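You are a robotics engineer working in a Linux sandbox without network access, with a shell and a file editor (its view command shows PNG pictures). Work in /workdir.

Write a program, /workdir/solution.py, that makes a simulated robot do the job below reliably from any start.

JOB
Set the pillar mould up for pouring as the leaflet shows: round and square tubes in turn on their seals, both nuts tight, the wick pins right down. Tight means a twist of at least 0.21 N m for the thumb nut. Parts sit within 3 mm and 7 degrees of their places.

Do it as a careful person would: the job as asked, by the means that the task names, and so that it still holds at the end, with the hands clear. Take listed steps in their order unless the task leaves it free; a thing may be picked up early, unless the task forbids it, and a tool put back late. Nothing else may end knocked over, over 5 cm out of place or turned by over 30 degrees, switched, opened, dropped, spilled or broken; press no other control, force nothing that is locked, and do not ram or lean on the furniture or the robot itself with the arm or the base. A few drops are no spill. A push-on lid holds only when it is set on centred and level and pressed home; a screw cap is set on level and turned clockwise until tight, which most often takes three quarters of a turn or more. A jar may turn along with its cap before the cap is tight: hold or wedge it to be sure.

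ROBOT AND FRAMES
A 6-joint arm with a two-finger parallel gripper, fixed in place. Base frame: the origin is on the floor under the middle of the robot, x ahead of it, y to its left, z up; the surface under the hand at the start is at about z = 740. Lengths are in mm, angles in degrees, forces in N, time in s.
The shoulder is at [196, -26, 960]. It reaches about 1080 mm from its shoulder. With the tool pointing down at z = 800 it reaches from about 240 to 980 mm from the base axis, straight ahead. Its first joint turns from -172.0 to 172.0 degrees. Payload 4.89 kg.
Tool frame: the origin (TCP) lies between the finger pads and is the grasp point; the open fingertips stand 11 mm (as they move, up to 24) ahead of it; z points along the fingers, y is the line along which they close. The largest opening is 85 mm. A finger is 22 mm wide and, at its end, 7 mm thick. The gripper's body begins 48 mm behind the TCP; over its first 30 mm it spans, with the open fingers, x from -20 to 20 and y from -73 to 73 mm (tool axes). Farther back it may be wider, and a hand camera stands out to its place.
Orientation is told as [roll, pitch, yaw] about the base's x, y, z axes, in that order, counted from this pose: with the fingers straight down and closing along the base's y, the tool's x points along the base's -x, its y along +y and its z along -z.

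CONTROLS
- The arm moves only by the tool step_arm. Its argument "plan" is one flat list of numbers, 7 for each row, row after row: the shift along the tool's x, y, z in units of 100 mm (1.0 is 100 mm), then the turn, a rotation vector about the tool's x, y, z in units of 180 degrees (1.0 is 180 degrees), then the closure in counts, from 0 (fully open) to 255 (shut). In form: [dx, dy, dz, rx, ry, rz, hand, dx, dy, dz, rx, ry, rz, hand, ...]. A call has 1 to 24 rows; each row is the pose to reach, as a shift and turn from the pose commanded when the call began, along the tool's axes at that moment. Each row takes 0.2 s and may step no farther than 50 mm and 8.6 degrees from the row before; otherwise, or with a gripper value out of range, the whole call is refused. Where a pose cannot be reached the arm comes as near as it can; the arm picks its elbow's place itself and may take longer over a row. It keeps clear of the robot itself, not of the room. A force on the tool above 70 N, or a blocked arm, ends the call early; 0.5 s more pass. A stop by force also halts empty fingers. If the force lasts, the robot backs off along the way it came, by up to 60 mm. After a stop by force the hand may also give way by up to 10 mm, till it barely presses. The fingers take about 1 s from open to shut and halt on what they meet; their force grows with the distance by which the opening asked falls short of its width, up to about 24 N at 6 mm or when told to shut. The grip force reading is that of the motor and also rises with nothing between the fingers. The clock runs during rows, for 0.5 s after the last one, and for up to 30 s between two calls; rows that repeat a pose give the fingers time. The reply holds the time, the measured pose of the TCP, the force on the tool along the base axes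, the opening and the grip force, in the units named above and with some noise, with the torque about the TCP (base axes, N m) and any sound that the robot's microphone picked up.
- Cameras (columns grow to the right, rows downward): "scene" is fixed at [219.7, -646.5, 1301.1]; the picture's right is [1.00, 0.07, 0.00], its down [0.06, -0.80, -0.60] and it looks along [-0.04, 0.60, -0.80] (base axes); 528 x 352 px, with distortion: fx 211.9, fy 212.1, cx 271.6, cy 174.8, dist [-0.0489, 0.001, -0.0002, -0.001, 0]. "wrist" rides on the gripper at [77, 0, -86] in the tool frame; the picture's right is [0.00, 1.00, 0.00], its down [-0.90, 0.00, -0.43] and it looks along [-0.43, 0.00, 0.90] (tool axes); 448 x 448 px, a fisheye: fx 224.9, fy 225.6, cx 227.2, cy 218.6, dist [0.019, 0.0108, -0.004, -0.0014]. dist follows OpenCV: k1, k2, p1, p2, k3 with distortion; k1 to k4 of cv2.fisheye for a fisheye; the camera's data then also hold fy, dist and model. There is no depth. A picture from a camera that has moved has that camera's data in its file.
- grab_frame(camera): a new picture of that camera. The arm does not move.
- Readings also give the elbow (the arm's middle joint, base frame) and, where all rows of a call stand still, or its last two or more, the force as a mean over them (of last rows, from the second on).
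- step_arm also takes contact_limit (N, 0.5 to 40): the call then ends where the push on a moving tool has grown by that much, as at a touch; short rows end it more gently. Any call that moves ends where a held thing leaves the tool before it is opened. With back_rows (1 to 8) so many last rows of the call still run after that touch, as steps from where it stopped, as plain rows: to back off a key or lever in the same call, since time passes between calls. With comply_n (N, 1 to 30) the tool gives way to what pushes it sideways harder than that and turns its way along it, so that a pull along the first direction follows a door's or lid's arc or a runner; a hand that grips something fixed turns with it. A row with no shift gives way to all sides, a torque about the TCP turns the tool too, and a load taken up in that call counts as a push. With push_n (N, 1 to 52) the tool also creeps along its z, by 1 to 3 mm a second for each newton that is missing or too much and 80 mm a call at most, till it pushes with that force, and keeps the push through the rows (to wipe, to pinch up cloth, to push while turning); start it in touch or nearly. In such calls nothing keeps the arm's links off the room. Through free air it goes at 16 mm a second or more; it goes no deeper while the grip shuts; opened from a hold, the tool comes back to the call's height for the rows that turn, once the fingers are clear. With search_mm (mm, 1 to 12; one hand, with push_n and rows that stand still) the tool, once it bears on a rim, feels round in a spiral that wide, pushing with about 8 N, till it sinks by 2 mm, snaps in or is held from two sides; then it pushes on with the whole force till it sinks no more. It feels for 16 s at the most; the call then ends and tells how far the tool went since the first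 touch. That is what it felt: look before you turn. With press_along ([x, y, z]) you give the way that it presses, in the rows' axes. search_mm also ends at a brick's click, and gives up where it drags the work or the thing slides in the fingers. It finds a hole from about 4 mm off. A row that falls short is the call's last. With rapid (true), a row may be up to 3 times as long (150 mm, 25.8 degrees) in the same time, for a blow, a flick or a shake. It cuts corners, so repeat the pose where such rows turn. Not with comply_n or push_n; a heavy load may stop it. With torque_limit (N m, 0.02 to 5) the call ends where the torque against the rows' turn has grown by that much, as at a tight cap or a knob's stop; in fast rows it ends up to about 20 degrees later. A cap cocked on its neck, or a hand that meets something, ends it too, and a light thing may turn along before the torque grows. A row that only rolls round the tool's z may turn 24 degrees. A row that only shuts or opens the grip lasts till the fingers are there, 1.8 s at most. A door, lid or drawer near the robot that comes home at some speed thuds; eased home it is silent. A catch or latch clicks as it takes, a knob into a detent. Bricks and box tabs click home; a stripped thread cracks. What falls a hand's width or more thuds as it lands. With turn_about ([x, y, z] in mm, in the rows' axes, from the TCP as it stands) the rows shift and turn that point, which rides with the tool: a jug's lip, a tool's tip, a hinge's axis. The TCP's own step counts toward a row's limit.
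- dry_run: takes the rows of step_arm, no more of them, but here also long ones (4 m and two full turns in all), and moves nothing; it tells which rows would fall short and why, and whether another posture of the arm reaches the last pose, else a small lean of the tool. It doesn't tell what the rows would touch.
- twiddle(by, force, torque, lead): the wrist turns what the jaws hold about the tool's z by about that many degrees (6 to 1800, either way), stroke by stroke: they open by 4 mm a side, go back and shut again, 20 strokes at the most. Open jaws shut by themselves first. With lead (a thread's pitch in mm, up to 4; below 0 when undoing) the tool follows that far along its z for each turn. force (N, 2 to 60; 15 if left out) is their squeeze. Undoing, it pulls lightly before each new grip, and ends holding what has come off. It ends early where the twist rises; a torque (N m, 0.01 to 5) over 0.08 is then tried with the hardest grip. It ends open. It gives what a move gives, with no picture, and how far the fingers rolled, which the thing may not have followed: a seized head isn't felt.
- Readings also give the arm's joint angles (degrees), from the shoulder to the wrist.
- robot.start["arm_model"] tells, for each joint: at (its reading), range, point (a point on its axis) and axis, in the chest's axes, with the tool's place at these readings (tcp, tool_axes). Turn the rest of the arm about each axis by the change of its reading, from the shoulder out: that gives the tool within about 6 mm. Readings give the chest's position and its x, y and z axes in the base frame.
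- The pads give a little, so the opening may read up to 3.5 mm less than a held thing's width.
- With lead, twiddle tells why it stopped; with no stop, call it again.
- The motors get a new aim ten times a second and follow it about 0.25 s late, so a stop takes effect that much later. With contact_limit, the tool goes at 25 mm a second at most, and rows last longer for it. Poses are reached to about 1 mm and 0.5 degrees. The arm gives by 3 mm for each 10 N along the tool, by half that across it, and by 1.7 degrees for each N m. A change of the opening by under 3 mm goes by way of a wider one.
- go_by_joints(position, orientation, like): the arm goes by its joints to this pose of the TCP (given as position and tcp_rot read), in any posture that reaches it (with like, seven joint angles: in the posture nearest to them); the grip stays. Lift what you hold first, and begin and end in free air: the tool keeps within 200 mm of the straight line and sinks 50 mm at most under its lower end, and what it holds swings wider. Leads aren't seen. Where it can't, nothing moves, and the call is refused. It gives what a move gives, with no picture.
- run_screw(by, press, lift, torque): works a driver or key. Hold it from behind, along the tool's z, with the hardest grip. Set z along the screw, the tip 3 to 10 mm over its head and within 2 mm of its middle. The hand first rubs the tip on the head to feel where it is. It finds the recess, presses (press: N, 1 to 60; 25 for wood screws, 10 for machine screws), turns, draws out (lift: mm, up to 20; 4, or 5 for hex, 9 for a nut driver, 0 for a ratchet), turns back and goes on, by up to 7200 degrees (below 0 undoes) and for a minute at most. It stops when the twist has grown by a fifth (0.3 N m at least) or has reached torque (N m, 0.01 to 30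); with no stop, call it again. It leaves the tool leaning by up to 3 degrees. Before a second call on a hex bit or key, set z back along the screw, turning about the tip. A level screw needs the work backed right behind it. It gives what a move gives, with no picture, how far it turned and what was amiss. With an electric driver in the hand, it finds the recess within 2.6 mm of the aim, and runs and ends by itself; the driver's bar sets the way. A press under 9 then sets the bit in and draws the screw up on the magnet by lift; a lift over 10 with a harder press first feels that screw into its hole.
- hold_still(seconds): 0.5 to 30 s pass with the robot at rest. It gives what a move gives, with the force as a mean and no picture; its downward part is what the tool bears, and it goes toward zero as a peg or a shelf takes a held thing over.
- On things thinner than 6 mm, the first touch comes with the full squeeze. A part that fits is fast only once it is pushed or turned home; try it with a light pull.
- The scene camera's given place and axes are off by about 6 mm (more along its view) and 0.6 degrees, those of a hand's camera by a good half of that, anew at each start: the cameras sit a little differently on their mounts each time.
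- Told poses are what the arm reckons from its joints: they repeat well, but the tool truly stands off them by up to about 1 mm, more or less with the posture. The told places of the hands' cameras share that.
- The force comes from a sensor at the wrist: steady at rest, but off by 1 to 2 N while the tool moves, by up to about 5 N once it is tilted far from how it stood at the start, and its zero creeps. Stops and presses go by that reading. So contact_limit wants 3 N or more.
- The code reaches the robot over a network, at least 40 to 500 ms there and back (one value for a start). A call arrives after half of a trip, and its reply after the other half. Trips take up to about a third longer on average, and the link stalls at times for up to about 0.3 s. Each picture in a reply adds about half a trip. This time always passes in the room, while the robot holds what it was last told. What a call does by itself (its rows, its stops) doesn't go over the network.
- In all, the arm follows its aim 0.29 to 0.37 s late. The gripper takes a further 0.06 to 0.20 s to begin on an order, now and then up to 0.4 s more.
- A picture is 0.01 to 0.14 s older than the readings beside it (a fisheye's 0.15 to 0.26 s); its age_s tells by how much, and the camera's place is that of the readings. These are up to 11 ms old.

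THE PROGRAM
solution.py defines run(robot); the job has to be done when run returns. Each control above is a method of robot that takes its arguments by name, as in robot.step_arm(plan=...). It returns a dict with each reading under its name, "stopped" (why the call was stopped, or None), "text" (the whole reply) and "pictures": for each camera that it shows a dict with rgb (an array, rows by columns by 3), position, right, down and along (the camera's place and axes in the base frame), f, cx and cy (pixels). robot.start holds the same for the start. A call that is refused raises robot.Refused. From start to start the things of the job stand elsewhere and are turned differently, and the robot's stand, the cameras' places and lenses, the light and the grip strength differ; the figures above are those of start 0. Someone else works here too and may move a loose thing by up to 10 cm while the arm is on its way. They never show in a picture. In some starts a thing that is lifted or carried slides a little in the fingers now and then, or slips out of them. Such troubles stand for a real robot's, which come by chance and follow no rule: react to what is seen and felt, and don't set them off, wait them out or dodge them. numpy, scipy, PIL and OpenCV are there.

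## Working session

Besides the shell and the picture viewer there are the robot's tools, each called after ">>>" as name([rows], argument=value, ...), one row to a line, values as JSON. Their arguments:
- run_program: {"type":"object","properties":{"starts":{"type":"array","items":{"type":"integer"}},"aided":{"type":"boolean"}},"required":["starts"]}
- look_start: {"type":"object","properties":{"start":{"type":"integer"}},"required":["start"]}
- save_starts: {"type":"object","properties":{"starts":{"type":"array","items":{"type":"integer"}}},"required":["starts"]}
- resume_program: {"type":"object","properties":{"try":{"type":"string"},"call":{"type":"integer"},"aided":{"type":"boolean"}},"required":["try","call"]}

Start 0 reads:
time_s: 0.0
position: [109.3, -463.1, 1000.7]
tcp_rot: [0.0, 0.0, 0.0]
wrist_force: [0.0, 0.0, 0.0]
ft_torque: [0.0, 0.0, 0.0]
finger_gap: 85.3
grasp_force: 0.1
joint angles: [-100.7, -2.6, 0.0, 113.8, 111.2, 90.0, -100.6]
elbow: [70.0, 17.9, 1384.9]
chest position: [0.2, -0.0, 960.1]
chest axes: [[1.0, 0.0004, 0.0], [-0.0004, 1.0, 0.0], [0.0, 0.0, 1.0]]
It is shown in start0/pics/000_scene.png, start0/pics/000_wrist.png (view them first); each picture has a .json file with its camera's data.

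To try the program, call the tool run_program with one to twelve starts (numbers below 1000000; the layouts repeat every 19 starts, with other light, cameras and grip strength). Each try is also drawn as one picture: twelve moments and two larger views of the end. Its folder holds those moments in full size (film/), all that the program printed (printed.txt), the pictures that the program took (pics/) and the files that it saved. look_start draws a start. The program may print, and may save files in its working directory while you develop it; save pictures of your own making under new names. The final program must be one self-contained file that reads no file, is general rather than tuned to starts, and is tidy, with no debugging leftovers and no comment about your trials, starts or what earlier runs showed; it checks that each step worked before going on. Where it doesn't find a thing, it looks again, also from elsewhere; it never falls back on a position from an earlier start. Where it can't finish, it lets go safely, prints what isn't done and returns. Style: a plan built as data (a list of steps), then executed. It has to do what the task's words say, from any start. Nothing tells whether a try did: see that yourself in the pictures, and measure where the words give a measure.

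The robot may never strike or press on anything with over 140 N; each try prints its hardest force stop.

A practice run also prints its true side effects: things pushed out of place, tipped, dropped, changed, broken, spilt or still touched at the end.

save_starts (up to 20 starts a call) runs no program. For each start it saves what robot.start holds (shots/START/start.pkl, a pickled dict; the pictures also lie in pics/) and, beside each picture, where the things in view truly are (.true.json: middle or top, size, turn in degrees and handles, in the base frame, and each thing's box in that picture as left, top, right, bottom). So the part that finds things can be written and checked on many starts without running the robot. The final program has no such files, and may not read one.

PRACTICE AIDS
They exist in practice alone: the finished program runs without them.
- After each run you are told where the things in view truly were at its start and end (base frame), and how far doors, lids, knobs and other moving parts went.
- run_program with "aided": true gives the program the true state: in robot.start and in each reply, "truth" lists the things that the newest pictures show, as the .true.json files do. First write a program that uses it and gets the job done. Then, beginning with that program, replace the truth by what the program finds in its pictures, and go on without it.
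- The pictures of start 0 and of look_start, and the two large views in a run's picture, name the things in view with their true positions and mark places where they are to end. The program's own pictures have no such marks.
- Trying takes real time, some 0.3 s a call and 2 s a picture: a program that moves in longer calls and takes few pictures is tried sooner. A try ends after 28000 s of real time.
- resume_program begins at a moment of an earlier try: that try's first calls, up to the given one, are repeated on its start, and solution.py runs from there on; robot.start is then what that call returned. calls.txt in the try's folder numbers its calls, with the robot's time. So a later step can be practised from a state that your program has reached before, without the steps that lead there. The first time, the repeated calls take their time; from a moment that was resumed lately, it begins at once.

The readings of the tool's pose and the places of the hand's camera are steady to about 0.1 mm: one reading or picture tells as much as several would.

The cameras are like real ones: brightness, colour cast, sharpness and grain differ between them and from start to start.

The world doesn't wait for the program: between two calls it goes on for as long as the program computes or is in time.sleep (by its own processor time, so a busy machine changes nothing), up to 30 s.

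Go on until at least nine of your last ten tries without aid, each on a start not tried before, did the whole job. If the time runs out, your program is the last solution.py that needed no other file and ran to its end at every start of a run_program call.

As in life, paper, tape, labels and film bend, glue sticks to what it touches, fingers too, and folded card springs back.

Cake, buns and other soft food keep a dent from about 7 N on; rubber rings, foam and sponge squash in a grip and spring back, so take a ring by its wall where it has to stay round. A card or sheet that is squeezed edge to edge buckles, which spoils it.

```bash
cd /workdir; ls -laR . | head -50; for f in start0/pics/*.json; do echo $f; cat $f; echo; done
```

```text
.:
total 16
drwxr-xr-x  4 agent agent 4096 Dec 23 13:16 .
drwxr-xr-x 22 root  root  4096 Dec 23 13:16 ..
drwxr-xr-x  2 agent agent 4096 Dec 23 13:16 pics
drwxr-xr-x  3 agent agent 4096 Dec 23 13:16 start0

./pics:
total 8
drwxr-xr-x 2 agent agent 4096 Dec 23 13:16 .
drwxr-xr-x 4 agent agent 4096 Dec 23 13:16 ..

./start0:
total 12
drwxr-xr-x 3 agent agent 4096 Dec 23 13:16 .
drwxr-xr-x 4 agent agent 4096 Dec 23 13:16 ..
drwxr-xr-x 2 agent agent 4096 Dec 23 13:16 pics

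./start0/pics:
total 592
drwxr-xr-x 2 agent agent   4096 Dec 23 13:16 .
drwxr-xr-x 3 agent agent   4096 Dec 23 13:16 ..
-rw-r--r-- 1 agent agent    274 Jan  1  1970 000_scene.json
-rw-r--r-- 1 agent agent 325982 Jan  1  1970 000_scene.png
-rw-r--r-- 1 agent agent    264 Jan  1  1970 000_wrist.json
-rw-r--r-- 1 agent agent 259658 Jan  1  1970 000_wrist.png
start0/pics/000_scene.json
{"position": [219.7, -646.5, 1301.1], "right": [0.9975, 0.0711, 0.0], "down": [0.0567, -0.7952, -0.6037], "along": [-0.0429, 0.6022, -0.7972], "f": 211.9, "cx": 271.6, "cy": 174.8, "fy": 212.1, "dist": [-0.0489, 0.001, -0.0002, -0.001, 0], "model": "radial", "age_s": 0.111}
start0/pics/000_wrist.json
{"position": [32.7, -464.3, 1086.4], "right": [0.0001, 1.0, -0.0001], "down": [0.9021, -0.0, 0.4315], "along": [0.4315, -0.0, -0.9021], "f": 224.9, "cx": 227.2, "cy": 218.6, "fy": 225.6, "dist": [0.019, 0.0108, -0.004, -0.0014], "model": "fisheye", "age_s": 0.203}
```

View /workdir/start0/pics/000_scene.png

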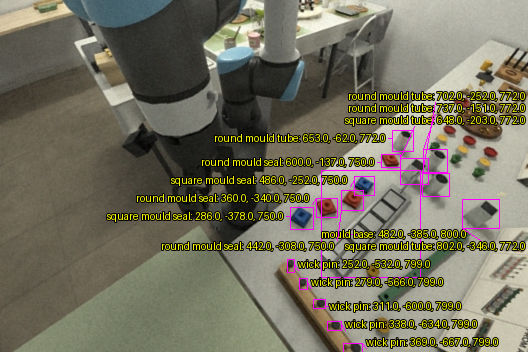

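View /workdir/start0/pics/000_wrist.png

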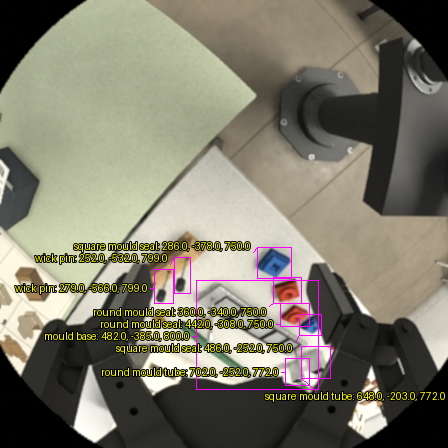

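>>> save_starts(starts=[0,1,2,3,4,5,6,7,8,9,10,11,12,13,14,15,16,17,18])

```text
shots/0: start.pkl, pics/000_scene.true.json, pics/000_wrist.true.json
shots/1: start.pkl, pics/000_scene.true.json, pics/000_wrist.true.json
shots/2: start.pkl, pics/000_scene.true.json, pics/000_wrist.true.json
shots/3: start.pkl, pics/000_scene.true.json, pics/000_wrist.true.json
shots/4: start.pkl, pics/000_scene.true.json, pics/000_wrist.true.json
shots/5: start.pkl, pics/000_scene.true.json, pics/000_wrist.true.json
shots/6: start.pkl, pics/000_scene.true.json, pics/000_wrist.true.json
shots/7: start.pkl, pics/000_scene.true.json, pics/000_wrist.true.json
shots/8: start.pkl, pics/000_scene.true.json, pics/000_wrist.true.json
shots/9: start.pkl, pics/000_scene.true.json, pics/000_wrist.true.json
shots/10: start.pkl, pics/000_scene.true.json, pics/000_wrist.true.json
shots/11: start.pkl, pics/000_scene.true.json, pics/000_wrist.true.json
shots/12: start.pkl, pics/000_scene.true.json, pics/000_wrist.true.json
shots/13: start.pkl, pics/000_scene.true.json, pics/000_wrist.true.json
shots/14: start.pkl, pics/000_scene.true.json, pics/000_wrist.true.json
shots/15: start.pkl, pics/000_scene.true.json, pics/000_wrist.true.json
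shots/16: start.pkl, pics/000_scene.true.json, pics/000_wrist.true.json
shots/17: start.pkl, pics/000_scene.true.json, pics/000_wrist.true.json
shots/18: start.pkl, pics/000_scene.true.json, pics/000_wrist.true.json
```

>>> look_start(start=1)

```text
time_s: 0.0
position: [463.7, -356.6, 1016.7]
tcp_rot: [0.0, 0.0, 0.0]
wrist_force: [0.0, 0.0, 0.0]
ft_torque: [0.0, 0.0, 0.0]
finger_gap: 85.2
grasp_force: 0.2
joint angles: [-55.9, 6.7, 0.0, 101.6, 108.3, 90.0, -55.9]
elbow: [94.0, -36.9, 1382.0]
chest position: [-0.0, 0.2, 960.0]
chest axes: [[1.0, 0.0, 0.0], [0.0, 1.0, 0.0], [0.0, 0.0, 1.0]]
pictures: runs/002_start1/pics/000_scene.png, runs/002_start1/pics/000_wrist.png
```

```bash
cd /workdir; ls -R shots/0; cat shots/0/pics/000_scene.true.json; echo; cat shots/0/pics/000_wrist.true.json; python3 -c "
import pickle
d=pickle.load(open('shots/0/start.pkl','rb'))
for k,v in d.items():
    if k!='pictures': print(k,v)
for k,v in d['pictures'].items():
    print(k,{a:(b if a!='rgb' else b.shape) for a,b in v.items()})
"; nproc; free -g; python3 -c "import cv2,scipy,numpy;print(cv2.__version__,scipy.__version__,numpy.__version__)"; pip list 2>/dev/null
```

```text
shots/0:
pics
start.pkl

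shots/0/pics:
000_scene.json
000_scene.png
000_scene.true.json
000_wrist.json
000_wrist.png
000_wrist.true.json
{"time_s": 0.0, "things": [{"name": "mould base", "centre": [482.0, -385.0, 800.0], "size": [340.0, 70.0, 120.0], "yaw": -135.0, "tilt": 0, "foot_top_z": [740.0, 860.0], "box": [321, 170, 420, 277]}, {"name": "round mould seal", "centre": [600.0, -137.0, 750.0], "size": [46.0, 46.0, 21.0], "yaw": 9.0, "tilt": 0, "foot_top_z": [740.0, 761.0], "box": [381, 154, 400, 167]}, {"name": "round mould tube", "centre": [653.0, -62.0, 772.0], "size": [42.0, 42.0, 65.0], "yaw": -34.0, "tilt": 0, "foot_top_z": [740.0, 805.0], "box": [392, 130, 413, 151]}, {"name": "wick pin", "centre": [252.0, -532.0, 799.0], "size": [14.0, 14.0, 105.0], "yaw": -139.0, "tilt": 1, "foot_top_z": [746.0, 852.0], "box": [287, 259, 294, 272]}, {"name": "square mould seal", "centre": [486.0, -252.0, 750.0], "size": [46.0, 46.0, 21.0], "yaw": -37.0, "tilt": 0, "foot_top_z": [740.0, 761.0], "box": [354, 176, 374, 195]}, {"name": "square mould tube", "centre": [648.0, -203.0, 772.0], "size": [42.0, 42.0, 65.0], "yaw": -136.0, "tilt": 0, "foot_top_z": [740.0, 805.0], "box": [400, 158, 428, 184]}, {"name": "wick pin", "centre": [279.0, -566.0, 799.0], "size": [14.0, 14.0, 105.0], "yaw": -139.0, "tilt": 1, "foot_top_z": [746.0, 852.0], "box": [299, 278, 307, 289]}, {"name": "round mould seal", "centre": [360.0, -340.0, 750.0], "size": [46.0, 46.0, 21.0], "yaw": 20.0, "tilt": 0, "foot_top_z": [740.0, 761.0], "box": [316, 198, 337, 217]}, {"name": "round mould tube", "centre": [737.0, -151.0, 772.0], "size": [42.0, 42.0, 65.0], "yaw": 92.0, "tilt": 0, "foot_top_z": [740.0, 805.0], "box": [423, 149, 447, 172]}, {"name": "wick pin", "centre": [311.0, -600.0, 799.0], "size": [14.0, 14.0, 105.0], "yaw": -139.0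, "tilt": 1, "foot_top_z": [746.0, 852.0], "box": [313, 299, 325, 308]}, {"name": "square mould seal", "centre": [286.0, -378.0, 750.0], "size": [46.0, 46.0, 21.0], "yaw": -32.0, "tilt": 0, "foot_top_z": [740.0, 761.0], "box": [290, 207, 313, 229]}, {"name": "square mould tube", "centre": [802.0, -346.0, 772.0], "size": [42.0, 42.0, 65.0], "yaw": 35.0, "tilt": 0, "foot_top_z": [740.0, 805.0], "box": [462, 199, 499, 228]}, {"name": "wick pin", "centre": [338.0, -634.0, 799.0], "size": [14.0, 14.0, 105.0], "yaw": -139.0, "tilt": 1, "foot_top_z": [746.0, 852.0], "box": [327, 321, 341, 330]}, {"name": "round mould seal", "centre": [442.0, -308.0, 750.0], "size": [46.0, 46.0, 21.0], "yaw": -125.0, "tilt": 0, "foot_top_z": [740.0, 761.0], "box": [341, 190, 363, 210]}, {"name": "round mould tube", "centre": [702.0, -252.0, 772.0], "size": [42.0, 42.0, 65.0], "yaw": -111.0, "tilt": 0, "foot_top_z": [740.0, 805.0], "box": [422, 173, 449, 196]}, {"name": "wick pin", "centre": [369.0, -667.0, 799.0], "size": [14.0, 14.0, 105.0], "yaw": -139.0, "tilt": 1, "foot_top_z": [746.0, 852.0], "box": [343, 343, 362, 354]}]}
{"time_s": 0.0, "things": [{"name": "mould base", "centre": [482.0, -385.0, 800.0], "size": [340.0, 70.0, 120.0], "yaw": -135.0, "tilt": 0, "foot_top_z": [740.0, 860.0], "box": [196, 280, 318, 389]}, {"name": "round mould seal", "centre": [600.0, -137.0, 750.0], "size": [46.0, 46.0, 21.0], "yaw": 9.0, "tilt": 0, "foot_top_z": [740.0, 761.0]}, {"name": "round mould tube", "centre": [653.0, -62.0, 772.0], "size": [42.0, 42.0, 65.0], "yaw": -34.0, "tilt": 0, "foot_top_z": [740.0, 805.0]}, {"name": "wick pin", "centre": [252.0, -532.0, 799.0], "size": [14.0, 14.0, 105.0], "yaw": -139.0, "tilt": 1, "foot_top_z": [746.0, 852.0], "box": [174, 257, 190, 293]}, {"name": "square mould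 seal", "centre": [486.0, -252.0, 750.0], "size": [46.0, 46.0, 21.0], "yaw": -37.0, "tilt": 0, "foot_top_z": [740.0, 761.0], "box": [299, 314, 321, 335]}, {"name": "square mould tube", "centre": [648.0, -203.0, 772.0], "size": [42.0, 42.0, 65.0], "yaw": -136.0, "tilt": 0, "foot_top_z": [740.0, 805.0], "box": [301, 346, 330, 378]}, {"name": "wick pin", "centre": [279.0, -566.0, 799.0], "size": [14.0, 14.0, 105.0], "yaw": -139.0, "tilt": 1, "foot_top_z": [746.0, 852.0], "box": [154, 269, 173, 303]}, {"name": "round mould seal", "centre": [360.0, -340.0, 750.0], "size": [46.0, 46.0, 21.0], "yaw": 20.0, "tilt": 0, "foot_top_z": [740.0, 761.0], "box": [273, 277, 301, 303]}, {"name": "round mould tube", "centre": [737.0, -151.0, 772.0], "size": [42.0, 42.0, 65.0], "yaw": 92.0, "tilt": 0, "foot_top_z": [740.0, 805.0]}, {"name": "wick pin", "centre": [311.0, -600.0, 799.0], "size": [14.0, 14.0, 105.0], "yaw": -139.0, "tilt": 1, "foot_top_z": [746.0, 852.0]}, {"name": "square mould seal", "centre": [286.0, -378.0, 750.0], "size": [46.0, 46.0, 21.0], "yaw": -32.0, "tilt": 0, "foot_top_z": [740.0, 761.0], "box": [257, 247, 291, 278]}, {"name": "square mould tube", "centre": [802.0, -346.0, 772.0], "size": [42.0, 42.0, 65.0], "yaw": 35.0, "tilt": 0, "foot_top_z": [740.0, 805.0]}, {"name": "wick pin", "centre": [338.0, -634.0, 799.0], "size": [14.0, 14.0, 105.0], "yaw": -139.0, "tilt": 1, "foot_top_z": [746.0, 852.0]}, {"name": "round mould seal", "centre": [442.0, -308.0, 750.0], "size": [46.0, 46.0, 21.0], "yaw": -125.0, "tilt": 0, "foot_top_z": [740.0, 761.0], "box": [280, 303, 309, 326]}, {"name": "round mould tube", "centre": [702.0, -252.0, 772.0], "size": [42.0, 42.0, 65.0], "yaw": -111.0, "tilt": 0, "foot_top_z": [740.0, 805.0], "box": [285, 358, 309, 385]}, {"name": "wick pin",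 "centre": [369.0, -667.0, 799.0], "size": [14.0, 14.0, 105.0], "yaw": -139.0, "tilt": 1, "foot_top_z": [746.0, 852.0]}]}stopped None
text time_s: 0.0
position: [109.3, -463.1, 1000.7]
tcp_rot: [0.0, 0.0, 0.0]
wrist_force: [0.0, 0.0, 0.0]
ft_torque: [0.0, 0.0, 0.0]
finger_gap: 85.3
grasp_force: 0.1
joint angles: [-100.7, -2.6, 0.0, 113.8, 111.2, 90.0, -100.6]
elbow: [70.0, 17.9, 1384.9]
chest position: [0.2, -0.0, 960.1]
chest axes: [[1.0, 0.0004, 0.0], [-0.0004, 1.0, 0.0], [0.0, 0.0, 1.0]]
time_s 0.0
position [109.3, -463.1, 1000.7]
tcp_rot [0.0, 0.0, 0.0]
wrist_force [0.0, 0.0, 0.0]
ft_torque [0.0, 0.0, 0.0]
finger_gap 85.3
grasp_force 0.1
joint angles [-100.7, -2.6, 0.0, 113.8, 111.2, 90.0, -100.6]
elbow [70.0, 17.9, 1384.9]
chest position [0.2, -0.0, 960.1]
chest axes [[1.0, 0.0004, 0.0], [-0.0004, 1.0, 0.0], [0.0, 0.0, 1.0]]
arm_model {'at': [-100.68, -2.6, 0.0, 113.8, 111.17, 89.99, -100.64], 'range': [[-170.0, 170.0], [-95.0, 112.0], [0.0, 0.0], [2.0, 164.0], [-66.0, 273.0], [-170.0, 170.0], [-175.0, 175.0]], 'point': [[60.0, 0.0, 0.0], [195.6, -25.6, 0.0], [195.6, -25.6, 0.0], [70.5, 17.7, 424.6], [2.7, -341.5, 282.8], [127.5, -365.0, 282.8], [109.0, -463.2, 182.8]], 'axis': [[0.0, 0.0, 1.0], [0.9827, -0.1853, 0.0], [0.0, 0.0, 0.0], [0.9827, -0.1853, 0.0], [-0.9827, 0.1853, 0.0], [0.1853, 0.9827, 0.0005], [0.0003, 0.0004, -1.0]], 'slides': [False, False, False, False, False, False, False], 'tcp': [109.1, -463.2, 40.7], 'tool_axes': [[-1.0, 0.0007, -0.0003], [0.0007, 1.0, 0.0004], [0.0003, 0.0004, -1.0]]}
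scene {'position': array([ 219.7, -646.5, 1301.1]), 'right': array([0.9975, 0.0711, 0.    ]), 'down': array([ 0.0567, -0.7952, -0.6037]), 'along': array([-0.0429,  0.6022, -0.7972]), 'f': 211.9, 'cx': 271.6, 'cy': 174.8, 'fy': 212.1, 'dist': array([-0.0489,  0.001 , -0.0002, -0.001 ,  0.    ]), 'model': 'radial', 'age_s': 0.111, 'rgb': (352, 528, 3)}
wrist {'position': array([  32.7, -464.3, 1086.4]), 'right': array([ 1.e-04,  1.e+00, -1.e-04]), 'down': array([ 0.9021, -0.    ,  0.4315]), 'along': array([ 0.4315, -0.    , -0.9021]), 'f': 224.9, 'cx': 227.2, 'cy': 218.6, 'fy': 225.6, 'dist': array([ 0.019 ,  0.0108, -0.004 , -0.0014]), 'model': 'fisheye', 'age_s': 0.203, 'rgb': (448, 448, 3)}
2
               total        used        free      shared  buff/cache   available
Mem:               3           0           3           0           0           3
Swap:              0           0           0
4.12.0 1.16.1 2.3.5
```

View /workdir/runs/002_start1/pics/000_scene.png

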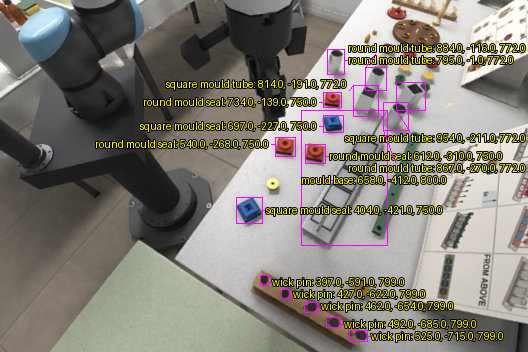

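View /workdir/runs/002_start1/pics/000_wrist.png

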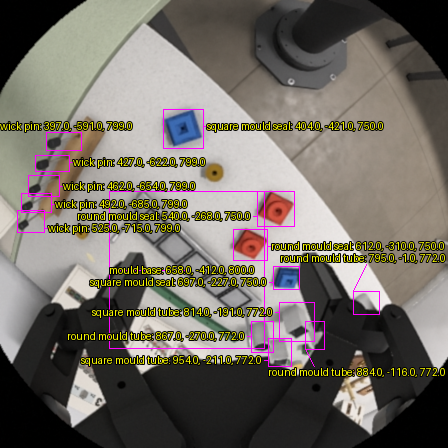

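```bash
cd /workdir; mkdir -p v; python3 -c "
import pickle,cv2,numpy as np
ims=[]
for s in range(19):
    d=pickle.load(open(f'shots/{s}/start.pkl','rb'))
    im=d['pictures']['scene']['rgb'][:,:,::-1].copy()
    cv2.putText(im,str(s),(5,25),0,1,(0,0,255),2)
    ims.append(im)
    print(s,d['position'],d['tcp_rot'],d['joint angles'],d['chest position'],d['pictures']['scene']['position'],d['pictures']['scene']['along'],d['pictures']['scene']['f'],d['pictures']['wrist']['f'])
ims.append(ims[0]*0)
for k in range(3):
    a=ims[k*6:k*6+6]
    cv2.imwrite(f'v/sc{k}.png',np.vstack([np.hstack(a[:3]),np.hstack(a[3:])]))
d=pickle.load(open(f'shots/1/start.pkl','rb'))
cv2.imwrite('v/a.png',cv2.resize(d['pictures']['scene']['rgb'][:,:,::-1],None,fx=3,fy=3,interpolation=cv2.INTER_CUBIC))
"
python3 -c "
import json
for s in range(19):
    t=json.load(open(f'/workdir/shots/{s}/pics/000_scene.true.json'))['things']
    print(s,len(t))
    for x in t: print('   ',x['name'],x['centre'],x['size'],x['yaw'],x['tilt'],{k:v for k,v in x.items() if k not in ('name','centre','size','yaw','tilt','box','foot_top_z')}) if s<3 or x['name']=='mould base' else None
"
```

```text
0 [109.3, -463.1, 1000.7] [0.0, 0.0, 0.0] [-100.7, -2.6, 0.0, 113.8, 111.2, 90.0, -100.6] [0.2, -0.0, 960.1] [ 219.7 -646.5 1301.1] [-0.0429  0.6022 -0.7972] 211.9 224.9
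1 [463.7, -356.6, 1016.7] [0.0, 0.0, 0.0] [-55.9, 6.7, 0.0, 101.6, 108.3, 90.0, -55.9] [-0.0, 0.2, 960.0] [ 400.8 -647.3 1300.6] [ 0.1313  0.4655 -0.8753] 247.8 224.9
2 [551.3, 98.6, 1014.9] [0.0, 0.0, 0.1] [-4.2, 1.7, 0.0, 107.4, 109.1, 90.0, -4.2] [-0.0, 0.1, 960.0] [ 224.3 -499.9 1461.9] [ 0.7449  0.0291 -0.6665] 237.0 224.9
3 [142.0, -612.2, 1040.4] [0.1, 0.1, 0.0] [-94.9, 16.5, 0.0, 86.0, 102.4, 90.1, -94.9] [-0.2, -0.1, 960.0] [ 399.4  644.4 1304. ] [-0.1165 -0.949  -0.2931] 257.1 224.9
4 [552.2, 94.0, 996.1] [0.0, 0.0, 0.0] [-4.7, 2.6, 0.0, 109.3, 111.9, 90.0, -4.7] [0.2, -0.1, 960.0] [ 222.7 -647.3 1301.3] [ 0.4616  0.4574 -0.7601] 245.0 224.9
5 [559.9, 17.2, 1026.4] [0.0, 0.1, 0.1] [-13.6, 1.1, 0.0, 106.2, 107.2, 90.0, -13.6] [0.1, 0.0, 960.1] [ 222.7  645.7 1302.8] [ 0.46   -0.7325 -0.5019] 276.4 224.9
6 [408.6, -147.5, 995.6] [-0.1, 0.0, 0.1] [-43.7, -15.7, 0.0, 125.4, 109.7, 90.0, -43.7] [0.0, -0.1, 960.1] [ 222.  -647.2 1302.1] [ 0.3538  0.4872 -0.7984] 264.2 224.9
7 [474.2, -191.6, 1023.0] [0.0, 0.0, 0.1] [-41.9, -5.1, 0.0, 112.7, 107.6, 90.0, -42.0] [-0.2, 0.2, 960.1] [ 222.4 -648.1 1460.8] [ 0.4132  0.3233 -0.8513] 275.5 224.9
8 [360.6, -370.5, 1055.4] [0.0, 0.0, 0.1] [-67.3, -3.3, 0.0, 106.1, 102.8, 90.0, -67.4] [0.0, 0.1, 959.9] [ 223.7 -648.6 1301.4] [ 0.6235  0.2468 -0.7419] 283.2 224.9
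9 [559.0, -161.0, 1028.0] [0.0, 0.0, 0.1] [-32.7, 4.3, 0.0, 102.6, 106.9, 90.0, -32.7] [0.1, -0.0, 960.0] [ 220.4 -647.2 1461.6] [ 0.0738  0.4846 -0.8716] 254.6 224.9
10 [526.7, 127.1, 1089.5] [0.0, 0.0, 0.1] [-0.9, -3.2, 0.0, 100.9, 97.7, 90.0, -0.9] [0.0, -0.0, 960.1] [ 222.2 -646.4 1301.6] [ 0.3764  0.6049 -0.7017] 229.1 224.9
11 [234.7, -500.8, 1008.3] [0.1, 0.0, 0.0] [-85.4, 6.0, 0.0, 103.7, 109.7, 90.0, -85.4] [0.0, 0.1, 960.0] [ 400.6  645.7 1461.8] [ 0.1042 -0.7266 -0.6791] 297.4 224.9
12 [76.5, -469.2, 1042.8] [0.0, 0.0, 0.0] [-104.6, -4.0, 0.0, 108.7, 104.7, 90.0, -104.6] [-0.1, -0.1, 960.3] [ 398.7 -648.2 1461.4] [-0.2282  0.3202 -0.9194] 263.7 224.9
13 [289.3, -489.9, 1026.3] [0.0, 0.0, 0.0] [-79.3, 6.6, 0.0, 100.3, 106.9, 90.0, -79.3] [0.1, 0.0, 960.2] [ 401.7 -647.6 1298.2] [ 0.2921  0.4138 -0.8622] 232.2 224.9
14 [149.7, -583.6, 1035.5] [0.0, 0.0, 0.0] [-94.4, 12.9, 0.0, 91.3, 104.3, 90.0, -94.4] [-0.0, 0.1, 959.9] [ 399.9 -499.1 1460. ] [-0.0199  0.1532 -0.988 ] 259.4 224.9
15 [559.9, -27.7, 1072.6] [0.0, 0.0, 0.0] [-18.7, -0.4, 0.0, 100.7, 100.3, 90.0, -18.7] [0.0, -0.1, 960.1] [ 403.  -647.8 1298.7] [ 0.5036  0.369  -0.7812] 220.2 224.9
16 [589.8, 91.9, 1042.9] [0.0, 0.0, 0.0] [-4.6, 5.6, 0.0, 98.9, 104.4, 90.0, -4.6] [0.0, -0.1, 959.9] [  52.8  644.9 1302.5] [ 0.4848 -0.8646 -0.1323] 284.0 224.9
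17 [143.6, -538.1, 1082.7] [0.0, 0.0, 0.0] [-95.4, 5.4, 0.0, 93.2, 98.6, 90.0, -95.4] [-0.1, -0.0, 960.1] [ 401.2  644.5 1301.9] [ 0.2096 -0.9523 -0.2217] 265.0 224.9
18 [538.0, -226.6, 1053.5] [-0.1, 0.0, 0.1] [-40.0, 4.0, 0.0, 99.0, 103.1, 90.0, -40.1] [-0.1, 0.1, 960.0] [ 400.5 -646.4 1296.1] [ 0.0838  0.6028 -0.7935] 235.9 224.9
0 16
    mould base [482.0, -385.0, 800.0] [340.0, 70.0, 120.0] -135.0 0 {}
    round mould seal [600.0, -137.0, 750.0] [46.0, 46.0, 21.0] 9.0 0 {}
    round mould tube [653.0, -62.0, 772.0] [42.0, 42.0, 65.0] -34.0 0 {}
    wick pin [252.0, -532.0, 799.0] [14.0, 14.0, 105.0] -139.0 1 {}
    square mould seal [486.0, -252.0, 750.0] [46.0, 46.0, 21.0] -37.0 0 {}
    square mould tube [648.0, -203.0, 772.0] [42.0, 42.0, 65.0] -136.0 0 {}
    wick pin [279.0, -566.0, 799.0] [14.0, 14.0, 105.0] -139.0 1 {}
    round mould seal [360.0, -340.0, 750.0] [46.0, 46.0, 21.0] 20.0 0 {}
    round mould tube [737.0, -151.0, 772.0] [42.0, 42.0, 65.0] 92.0 0 {}
    wick pin [311.0, -600.0, 799.0] [14.0, 14.0, 105.0] -139.0 1 {}
    square mould seal [286.0, -378.0, 750.0] [46.0, 46.0, 21.0] -32.0 0 {}
    square mould tube [802.0, -346.0, 772.0] [42.0, 42.0, 65.0] 35.0 0 {}
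    wick pin [338.0, -634.0, 799.0] [14.0, 14.0, 105.0] -139.0 1 {}
    round mould seal [442.0, -308.0, 750.0] [46.0, 46.0, 21.0] -125.0 0 {}
    round mould tube [702.0, -252.0, 772.0] [42.0, 42.0, 65.0] -111.0 0 {}
    wick pin [369.0, -667.0, 799.0] [14.0, 14.0, 105.0] -139.0 1 {}
1 16
    mould base [658.0, -412.0, 800.0] [340.0, 70.0, 120.0] -139.0 0 {}
    round mould seal [734.0, -139.0, 750.0] [46.0, 46.0, 21.0] -27.0 0 {}
    round mould tube [795.0, -1.0, 772.0] [42.0, 42.0, 65.0] 177.0 0 {}
    wick pin [397.0, -591.0, 799.0] [14.0, 14.0, 105.0] -134.0 1 {}
    square mould seal [697.0, -227.0, 750.0] [46.0, 46.0, 21.0] -8.0 0 {}
    square mould tube [814.0, -191.0, 772.0] [42.0, 42.0, 65.0] -136.0 0 {}
    wick pin [427.0, -622.0, 799.0] [14.0, 14.0, 105.0] -134.0 1 {}
    round mould seal [612.0, -310.0, 750.0] [46.0, 46.0, 21.0] 61.0 0 {}
    round mould tube [884.0, -116.0, 772.0] [42.0, 42.0, 65.0] 142.0 0 {}
    wick pin [462.0, -654.0, 799.0] [14.0, 14.0, 105.0] -134.0 1 {}
    square mould seal [404.0, -421.0, 750.0] [46.0, 46.0, 21.0] -164.0 0 {}
    square mould tube [954.0, -211.0, 772.0] [42.0, 42.0, 65.0] -86.0 0 {}
    wick pin [492.0, -685.0, 799.0] [14.0, 14.0, 105.0] -134.0 1 {}
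    round mould seal [540.0, -268.0, 750.0] [46.0, 46.0, 21.0] -116.0 0 {}
    round mould tube [867.0, -270.0, 772.0] [42.0, 42.0, 65.0] -130.0 0 {}
    wick pin [525.0, -715.0, 799.0] [14.0, 14.0, 105.0] -134.0 1 {}
2 16
    mould base [722.0, -310.0, 800.0] [340.0, 70.0, 120.0] -134.0 0 {}
    round mould seal [716.0, -102.0, 750.0] [46.0, 46.0, 21.0] -140.0 0 {}
    round mould tube [881.0, -56.0, 772.0] [42.0, 42.0, 65.0] 30.0 0 {}
    wick pin [466.0, -506.0, 799.0] [14.0, 14.0, 105.0] -133.0 1 {}
    square mould seal [695.0, -183.0, 750.0] [46.0, 46.0, 21.0] -118.0 0 {}
    square mould tube [809.0, -88.0, 772.0] [42.0, 42.0, 65.0] -140.0 0 {}
    wick pin [496.0, -537.0, 799.0] [14.0, 14.0, 105.0] -133.0 1 {}
    round mould seal [561.0, -275.0, 750.0] [46.0, 46.0, 21.0] 139.0 0 {}
    round mould tube [1025.0, -103.0, 772.0] [42.0, 42.0, 65.0] -123.0 0 {}
    wick pin [531.0, -568.0, 799.0] [14.0, 14.0, 105.0] -133.0 1 {}
    square mould seal [504.0, -333.0, 750.0] [46.0, 46.0, 21.0] 114.0 0 {}
    square mould tube [1057.0, -279.0, 772.0] [42.0, 42.0, 65.0] -89.0 0 {}
    wick pin [562.0, -599.0, 799.0] [14.0, 14.0, 105.0] -133.0 1 {}
    round mould seal [639.0, -238.0, 750.0] [46.0, 46.0, 21.0] -121.0 0 {}
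    round mould tube [947.0, -148.0, 772.0] [42.0, 42.0, 65.0] 112.0 0 {}
    wick pin [596.0, -628.0, 799.0] [14.0, 14.0, 105.0] -133.0 1 {}
3 16
    mould base [639.0, -459.0, 800.0] [340.0, 70.0, 120.0] -132.0 0 {}
4 16
    mould base [593.0, -398.0, 800.0] [340.0, 70.0, 120.0] -134.0 0 {}
5 16
    mould base [537.0, -330.0, 800.0] [340.0, 70.0, 120.0] -131.0 0 {}
6 16
    mould base [635.0, -437.0, 800.0] [340.0, 70.0, 120.0] -119.0 0 {}
7 16
    mould base [652.0, -367.0, 800.0] [340.0, 70.0, 120.0] -140.0 0 {}
8 16
    mould base [661.0, -379.0, 800.0] [340.0, 70.0, 120.0] -142.0 0 {}
9 16
    mould base [667.0, -351.0, 800.0] [340.0, 70.0, 120.0] -131.0 0 {}
10 16
    mould base [694.0, -455.0, 800.0] [340.0, 70.0, 120.0] -142.0 0 {}
11 16
    mould base [751.0, -345.0, 800.0] [340.0, 70.0, 120.0] -132.0 0 {}
12 16
    mould base [600.0, -450.0, 800.0] [340.0, 70.0, 120.0] -127.0 0 {}
13 16
    mould base [490.0, -365.0, 800.0] [340.0, 70.0, 120.0] -143.0 0 {}
14 16
    mould base [477.0, -338.0, 800.0] [340.0, 70.0, 120.0] -137.0 0 {}
15 16
    mould base [664.0, -372.0, 800.0] [340.0, 70.0, 120.0] -130.0 0 {}
16 16
    mould base [633.0, -372.0, 800.0] [340.0, 70.0, 120.0] -137.0 0 {}
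17 16
    mould base [615.0, -518.0, 800.0] [340.0, 70.0, 120.0] -137.0 0 {}
18 16
    mould base [688.0, -285.0, 800.0] [340.0, 70.0, 120.0] -138.0 0 {}
```

View /workdir/v/a.png

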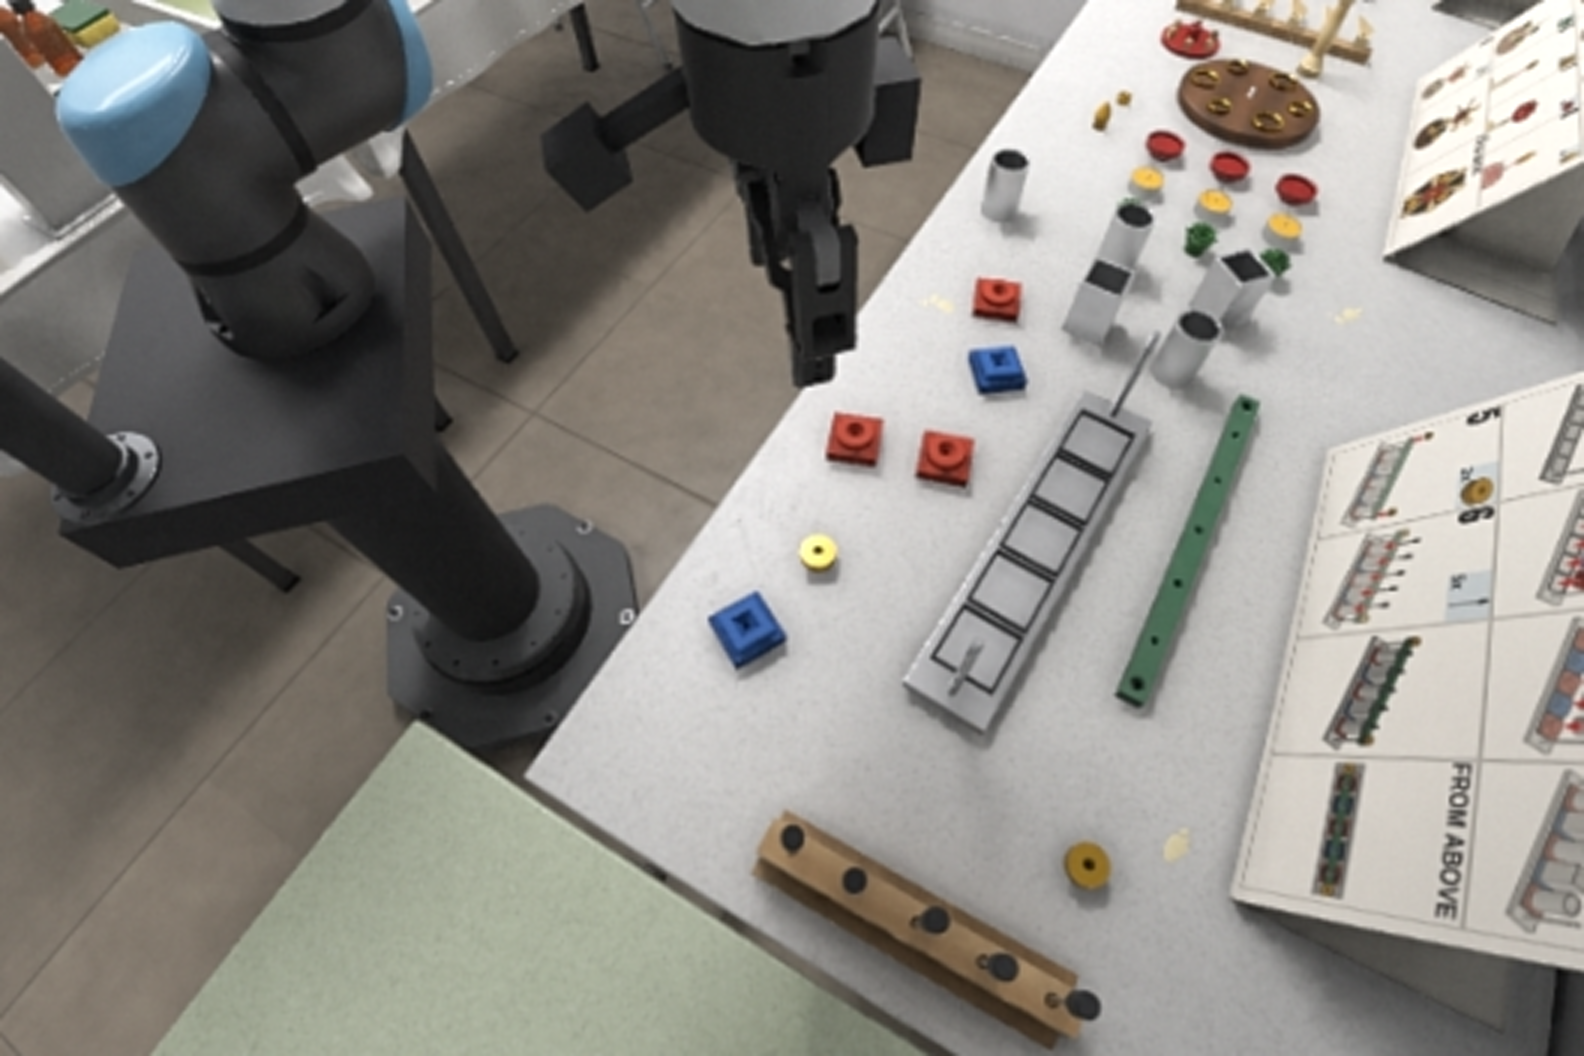

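View /workdir/v/sc0.png

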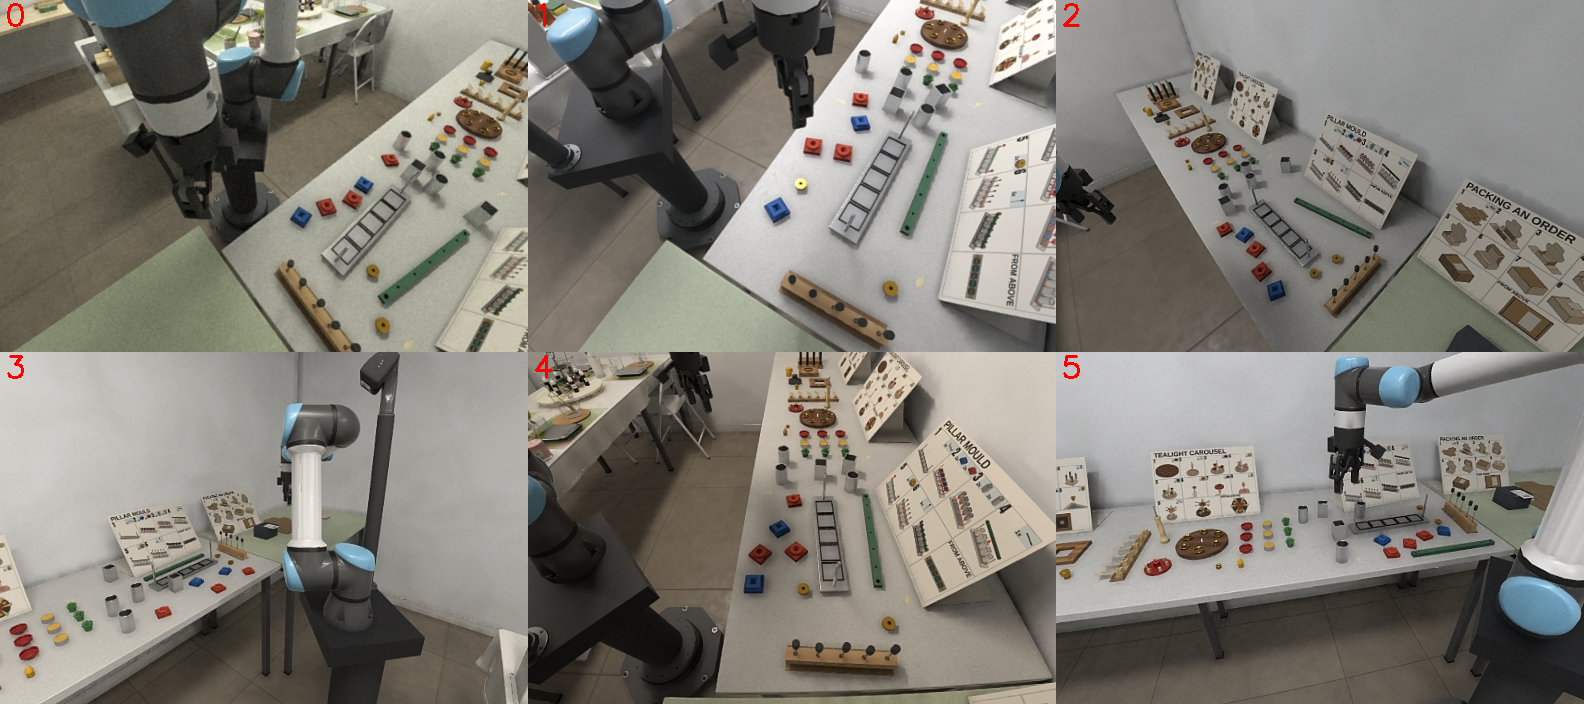

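View /workdir/v/sc1.png

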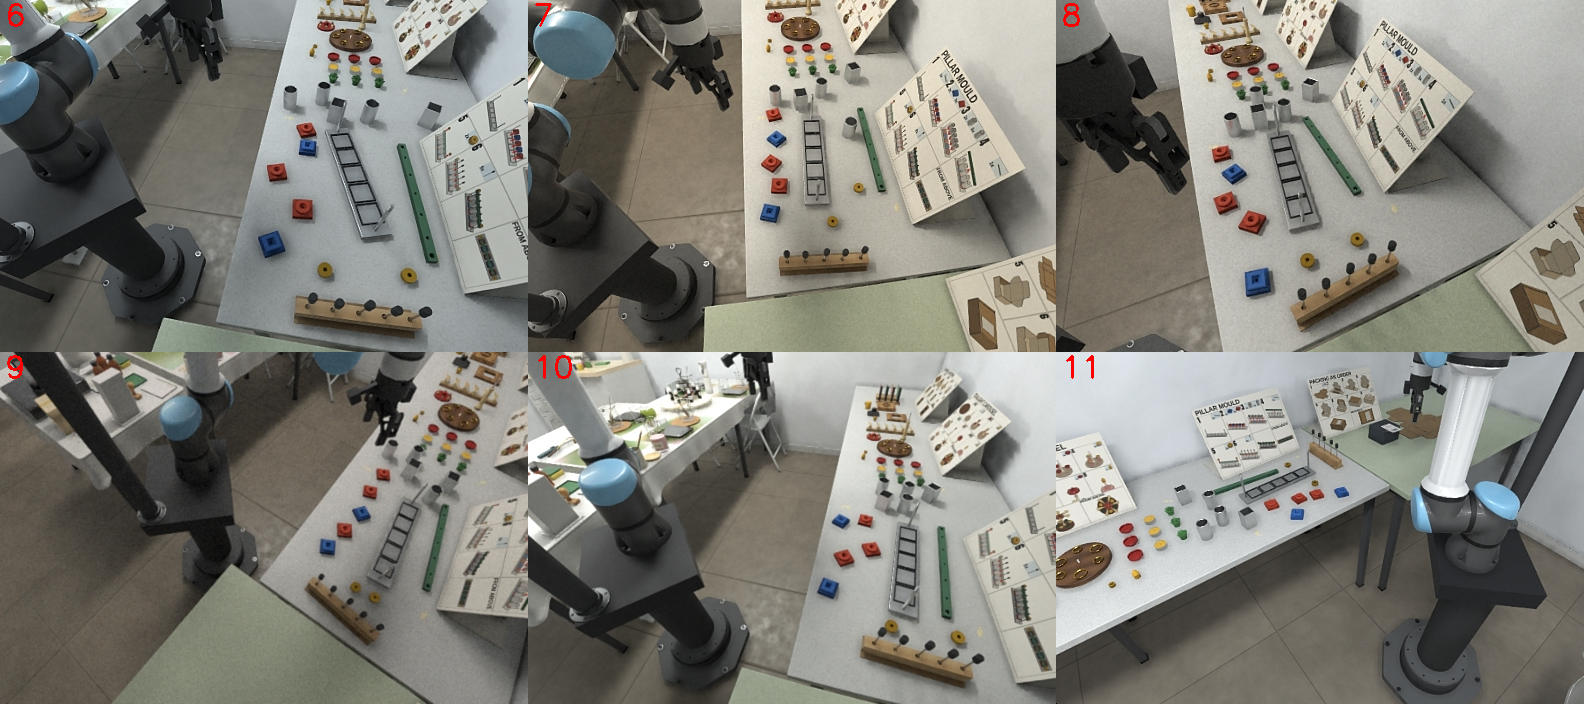

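View /workdir/v/sc2.png

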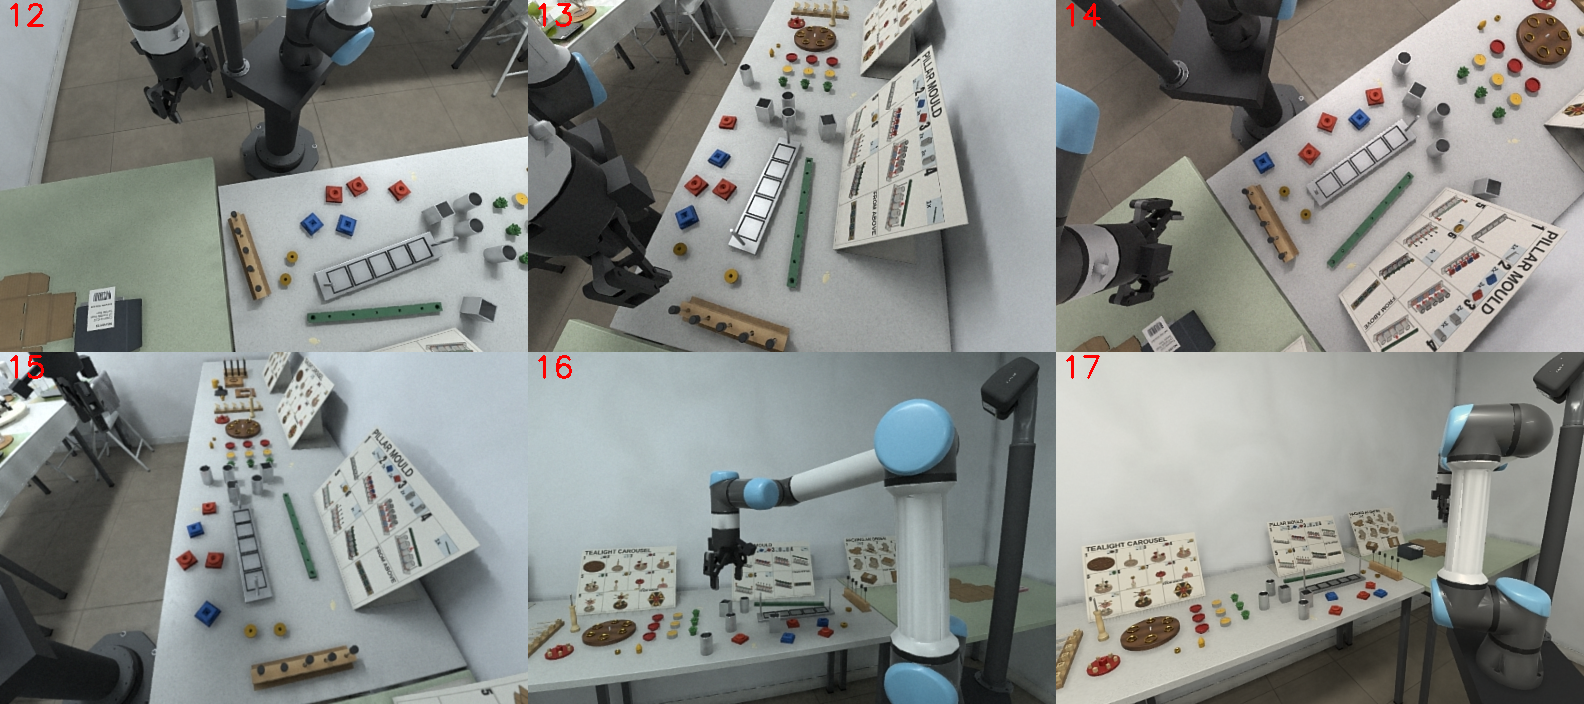

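```bash
cd /workdir; mkdir -p dev; cat > dev/lib0.py <<'EOF'
import numpy as np, cv2, pickle
from scipy.spatial.transform import Rotation as Rot
R0=np.diag([-1.,1,-1])
def ori(roll=0,pitch=0,yaw=0):
    return Rot.from_euler('xyz',[roll,pitch,yaw],degrees=True).as_matrix()@R0
class Arm:
    def __init__(s,robot):
        s.r=robot; s.last=robot.start; s.hand=0; s.n=0; s.shots={}
    @property
    def p(s): return np.array(s.last['position'],float)
    @property
    def R(s): return ori(*s.last['tcp_rot'])
    def move(s,p,R=None,hand=None,step=45,hold=0,show=False,**kw):
        if hand is not None: s.hand=hand
        p=np.array(p,float)
        if R is None: R=s.R
        while True:
            d=s.R.T@(p-s.p); rv=Rot.from_matrix(s.R.T@R).as_rotvec(degrees=True)
            n=int(max(1,np.ceil(np.linalg.norm(d)/step),np.ceil(np.linalg.norm(rv)/8.3)))
            m=min(n,24-hold)
            rows=[list(d*k/n/100)+list(rv*k/n/180)+[s.hand] for k in range(1,m+1)]
            rows+=[rows[-1]]*hold
            s.last=s.r.step_arm(plan=[float(x) for r in rows for x in r],**kw)
            if show or s.last['stopped']: print(s.last['text'])
            if m==n or s.last['stopped']: return s.last
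    def shot(s,name,cam='wrist'):
        r=s.r.grab_frame(camera=cam)
        s.shots[name]=r
        pickle.dump(s.shots,open('shots.pkl','wb'))
        return r
EOF
cat dev/lib0.py > solution.py; cat >> solution.py <<'EOF'
def run(robot):
    a=Arm(robot)
    print([x for x in dir(robot) if not x.startswith('_')])
    print(robot.start.get('truth'))
    B=np.array([658,-412,0.]); u=np.array([np.cos(np.radians(41)),np.sin(np.radians(41)),0]); v=np.array([u[1],-u[0],0]); Z=np.array([0,0,1.])
    r=a.move(B+1050*Z,ori(yaw=-49),show=True); print(r.keys(), r['pictures'].keys())
    r=a.shot('over'); print(r['text'], r.keys()); print(r['truth'])
    a.move(B+200*v+1000*Z,ori(pitch=-25,yaw=-49)); a.shot('leaf')
    a.move(B+220*v+70*u+1000*Z,ori(pitch=-35,yaw=-49)); a.shot('leaf2')
    a.move(B+220*v-70*u+1000*Z,ori(pitch=-35,yaw=-49)); r=a.shot('leaf3'); print(r['truth'])
    a.move(B+60*v+900*Z,ori(yaw=-49)); r=a.shot('base'); print(r['truth'])
    a.move([540+30,-268-30,800],ori(yaw=-49)); r=a.shot('seal'); print(r['truth'])
    a.shot('sc','scene')
    a.move([404+30,-421-30,800],ori(yaw=-49)); r=a.shot('seal2'); print(r['truth'])
    a.move([404+30,-421-30,900],ori(yaw=-49))
    a.move([480,-640,890],ori(yaw=-135)); r=a.shot('pins'); print(r['truth'])
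    a.move([814,-191,900],ori(yaw=-49))
    a.move([814+20,-191-20,850],ori(yaw=-49)); r=a.shot('tubes'); print(r['truth'])
EOF
```

```text
(no output)
```

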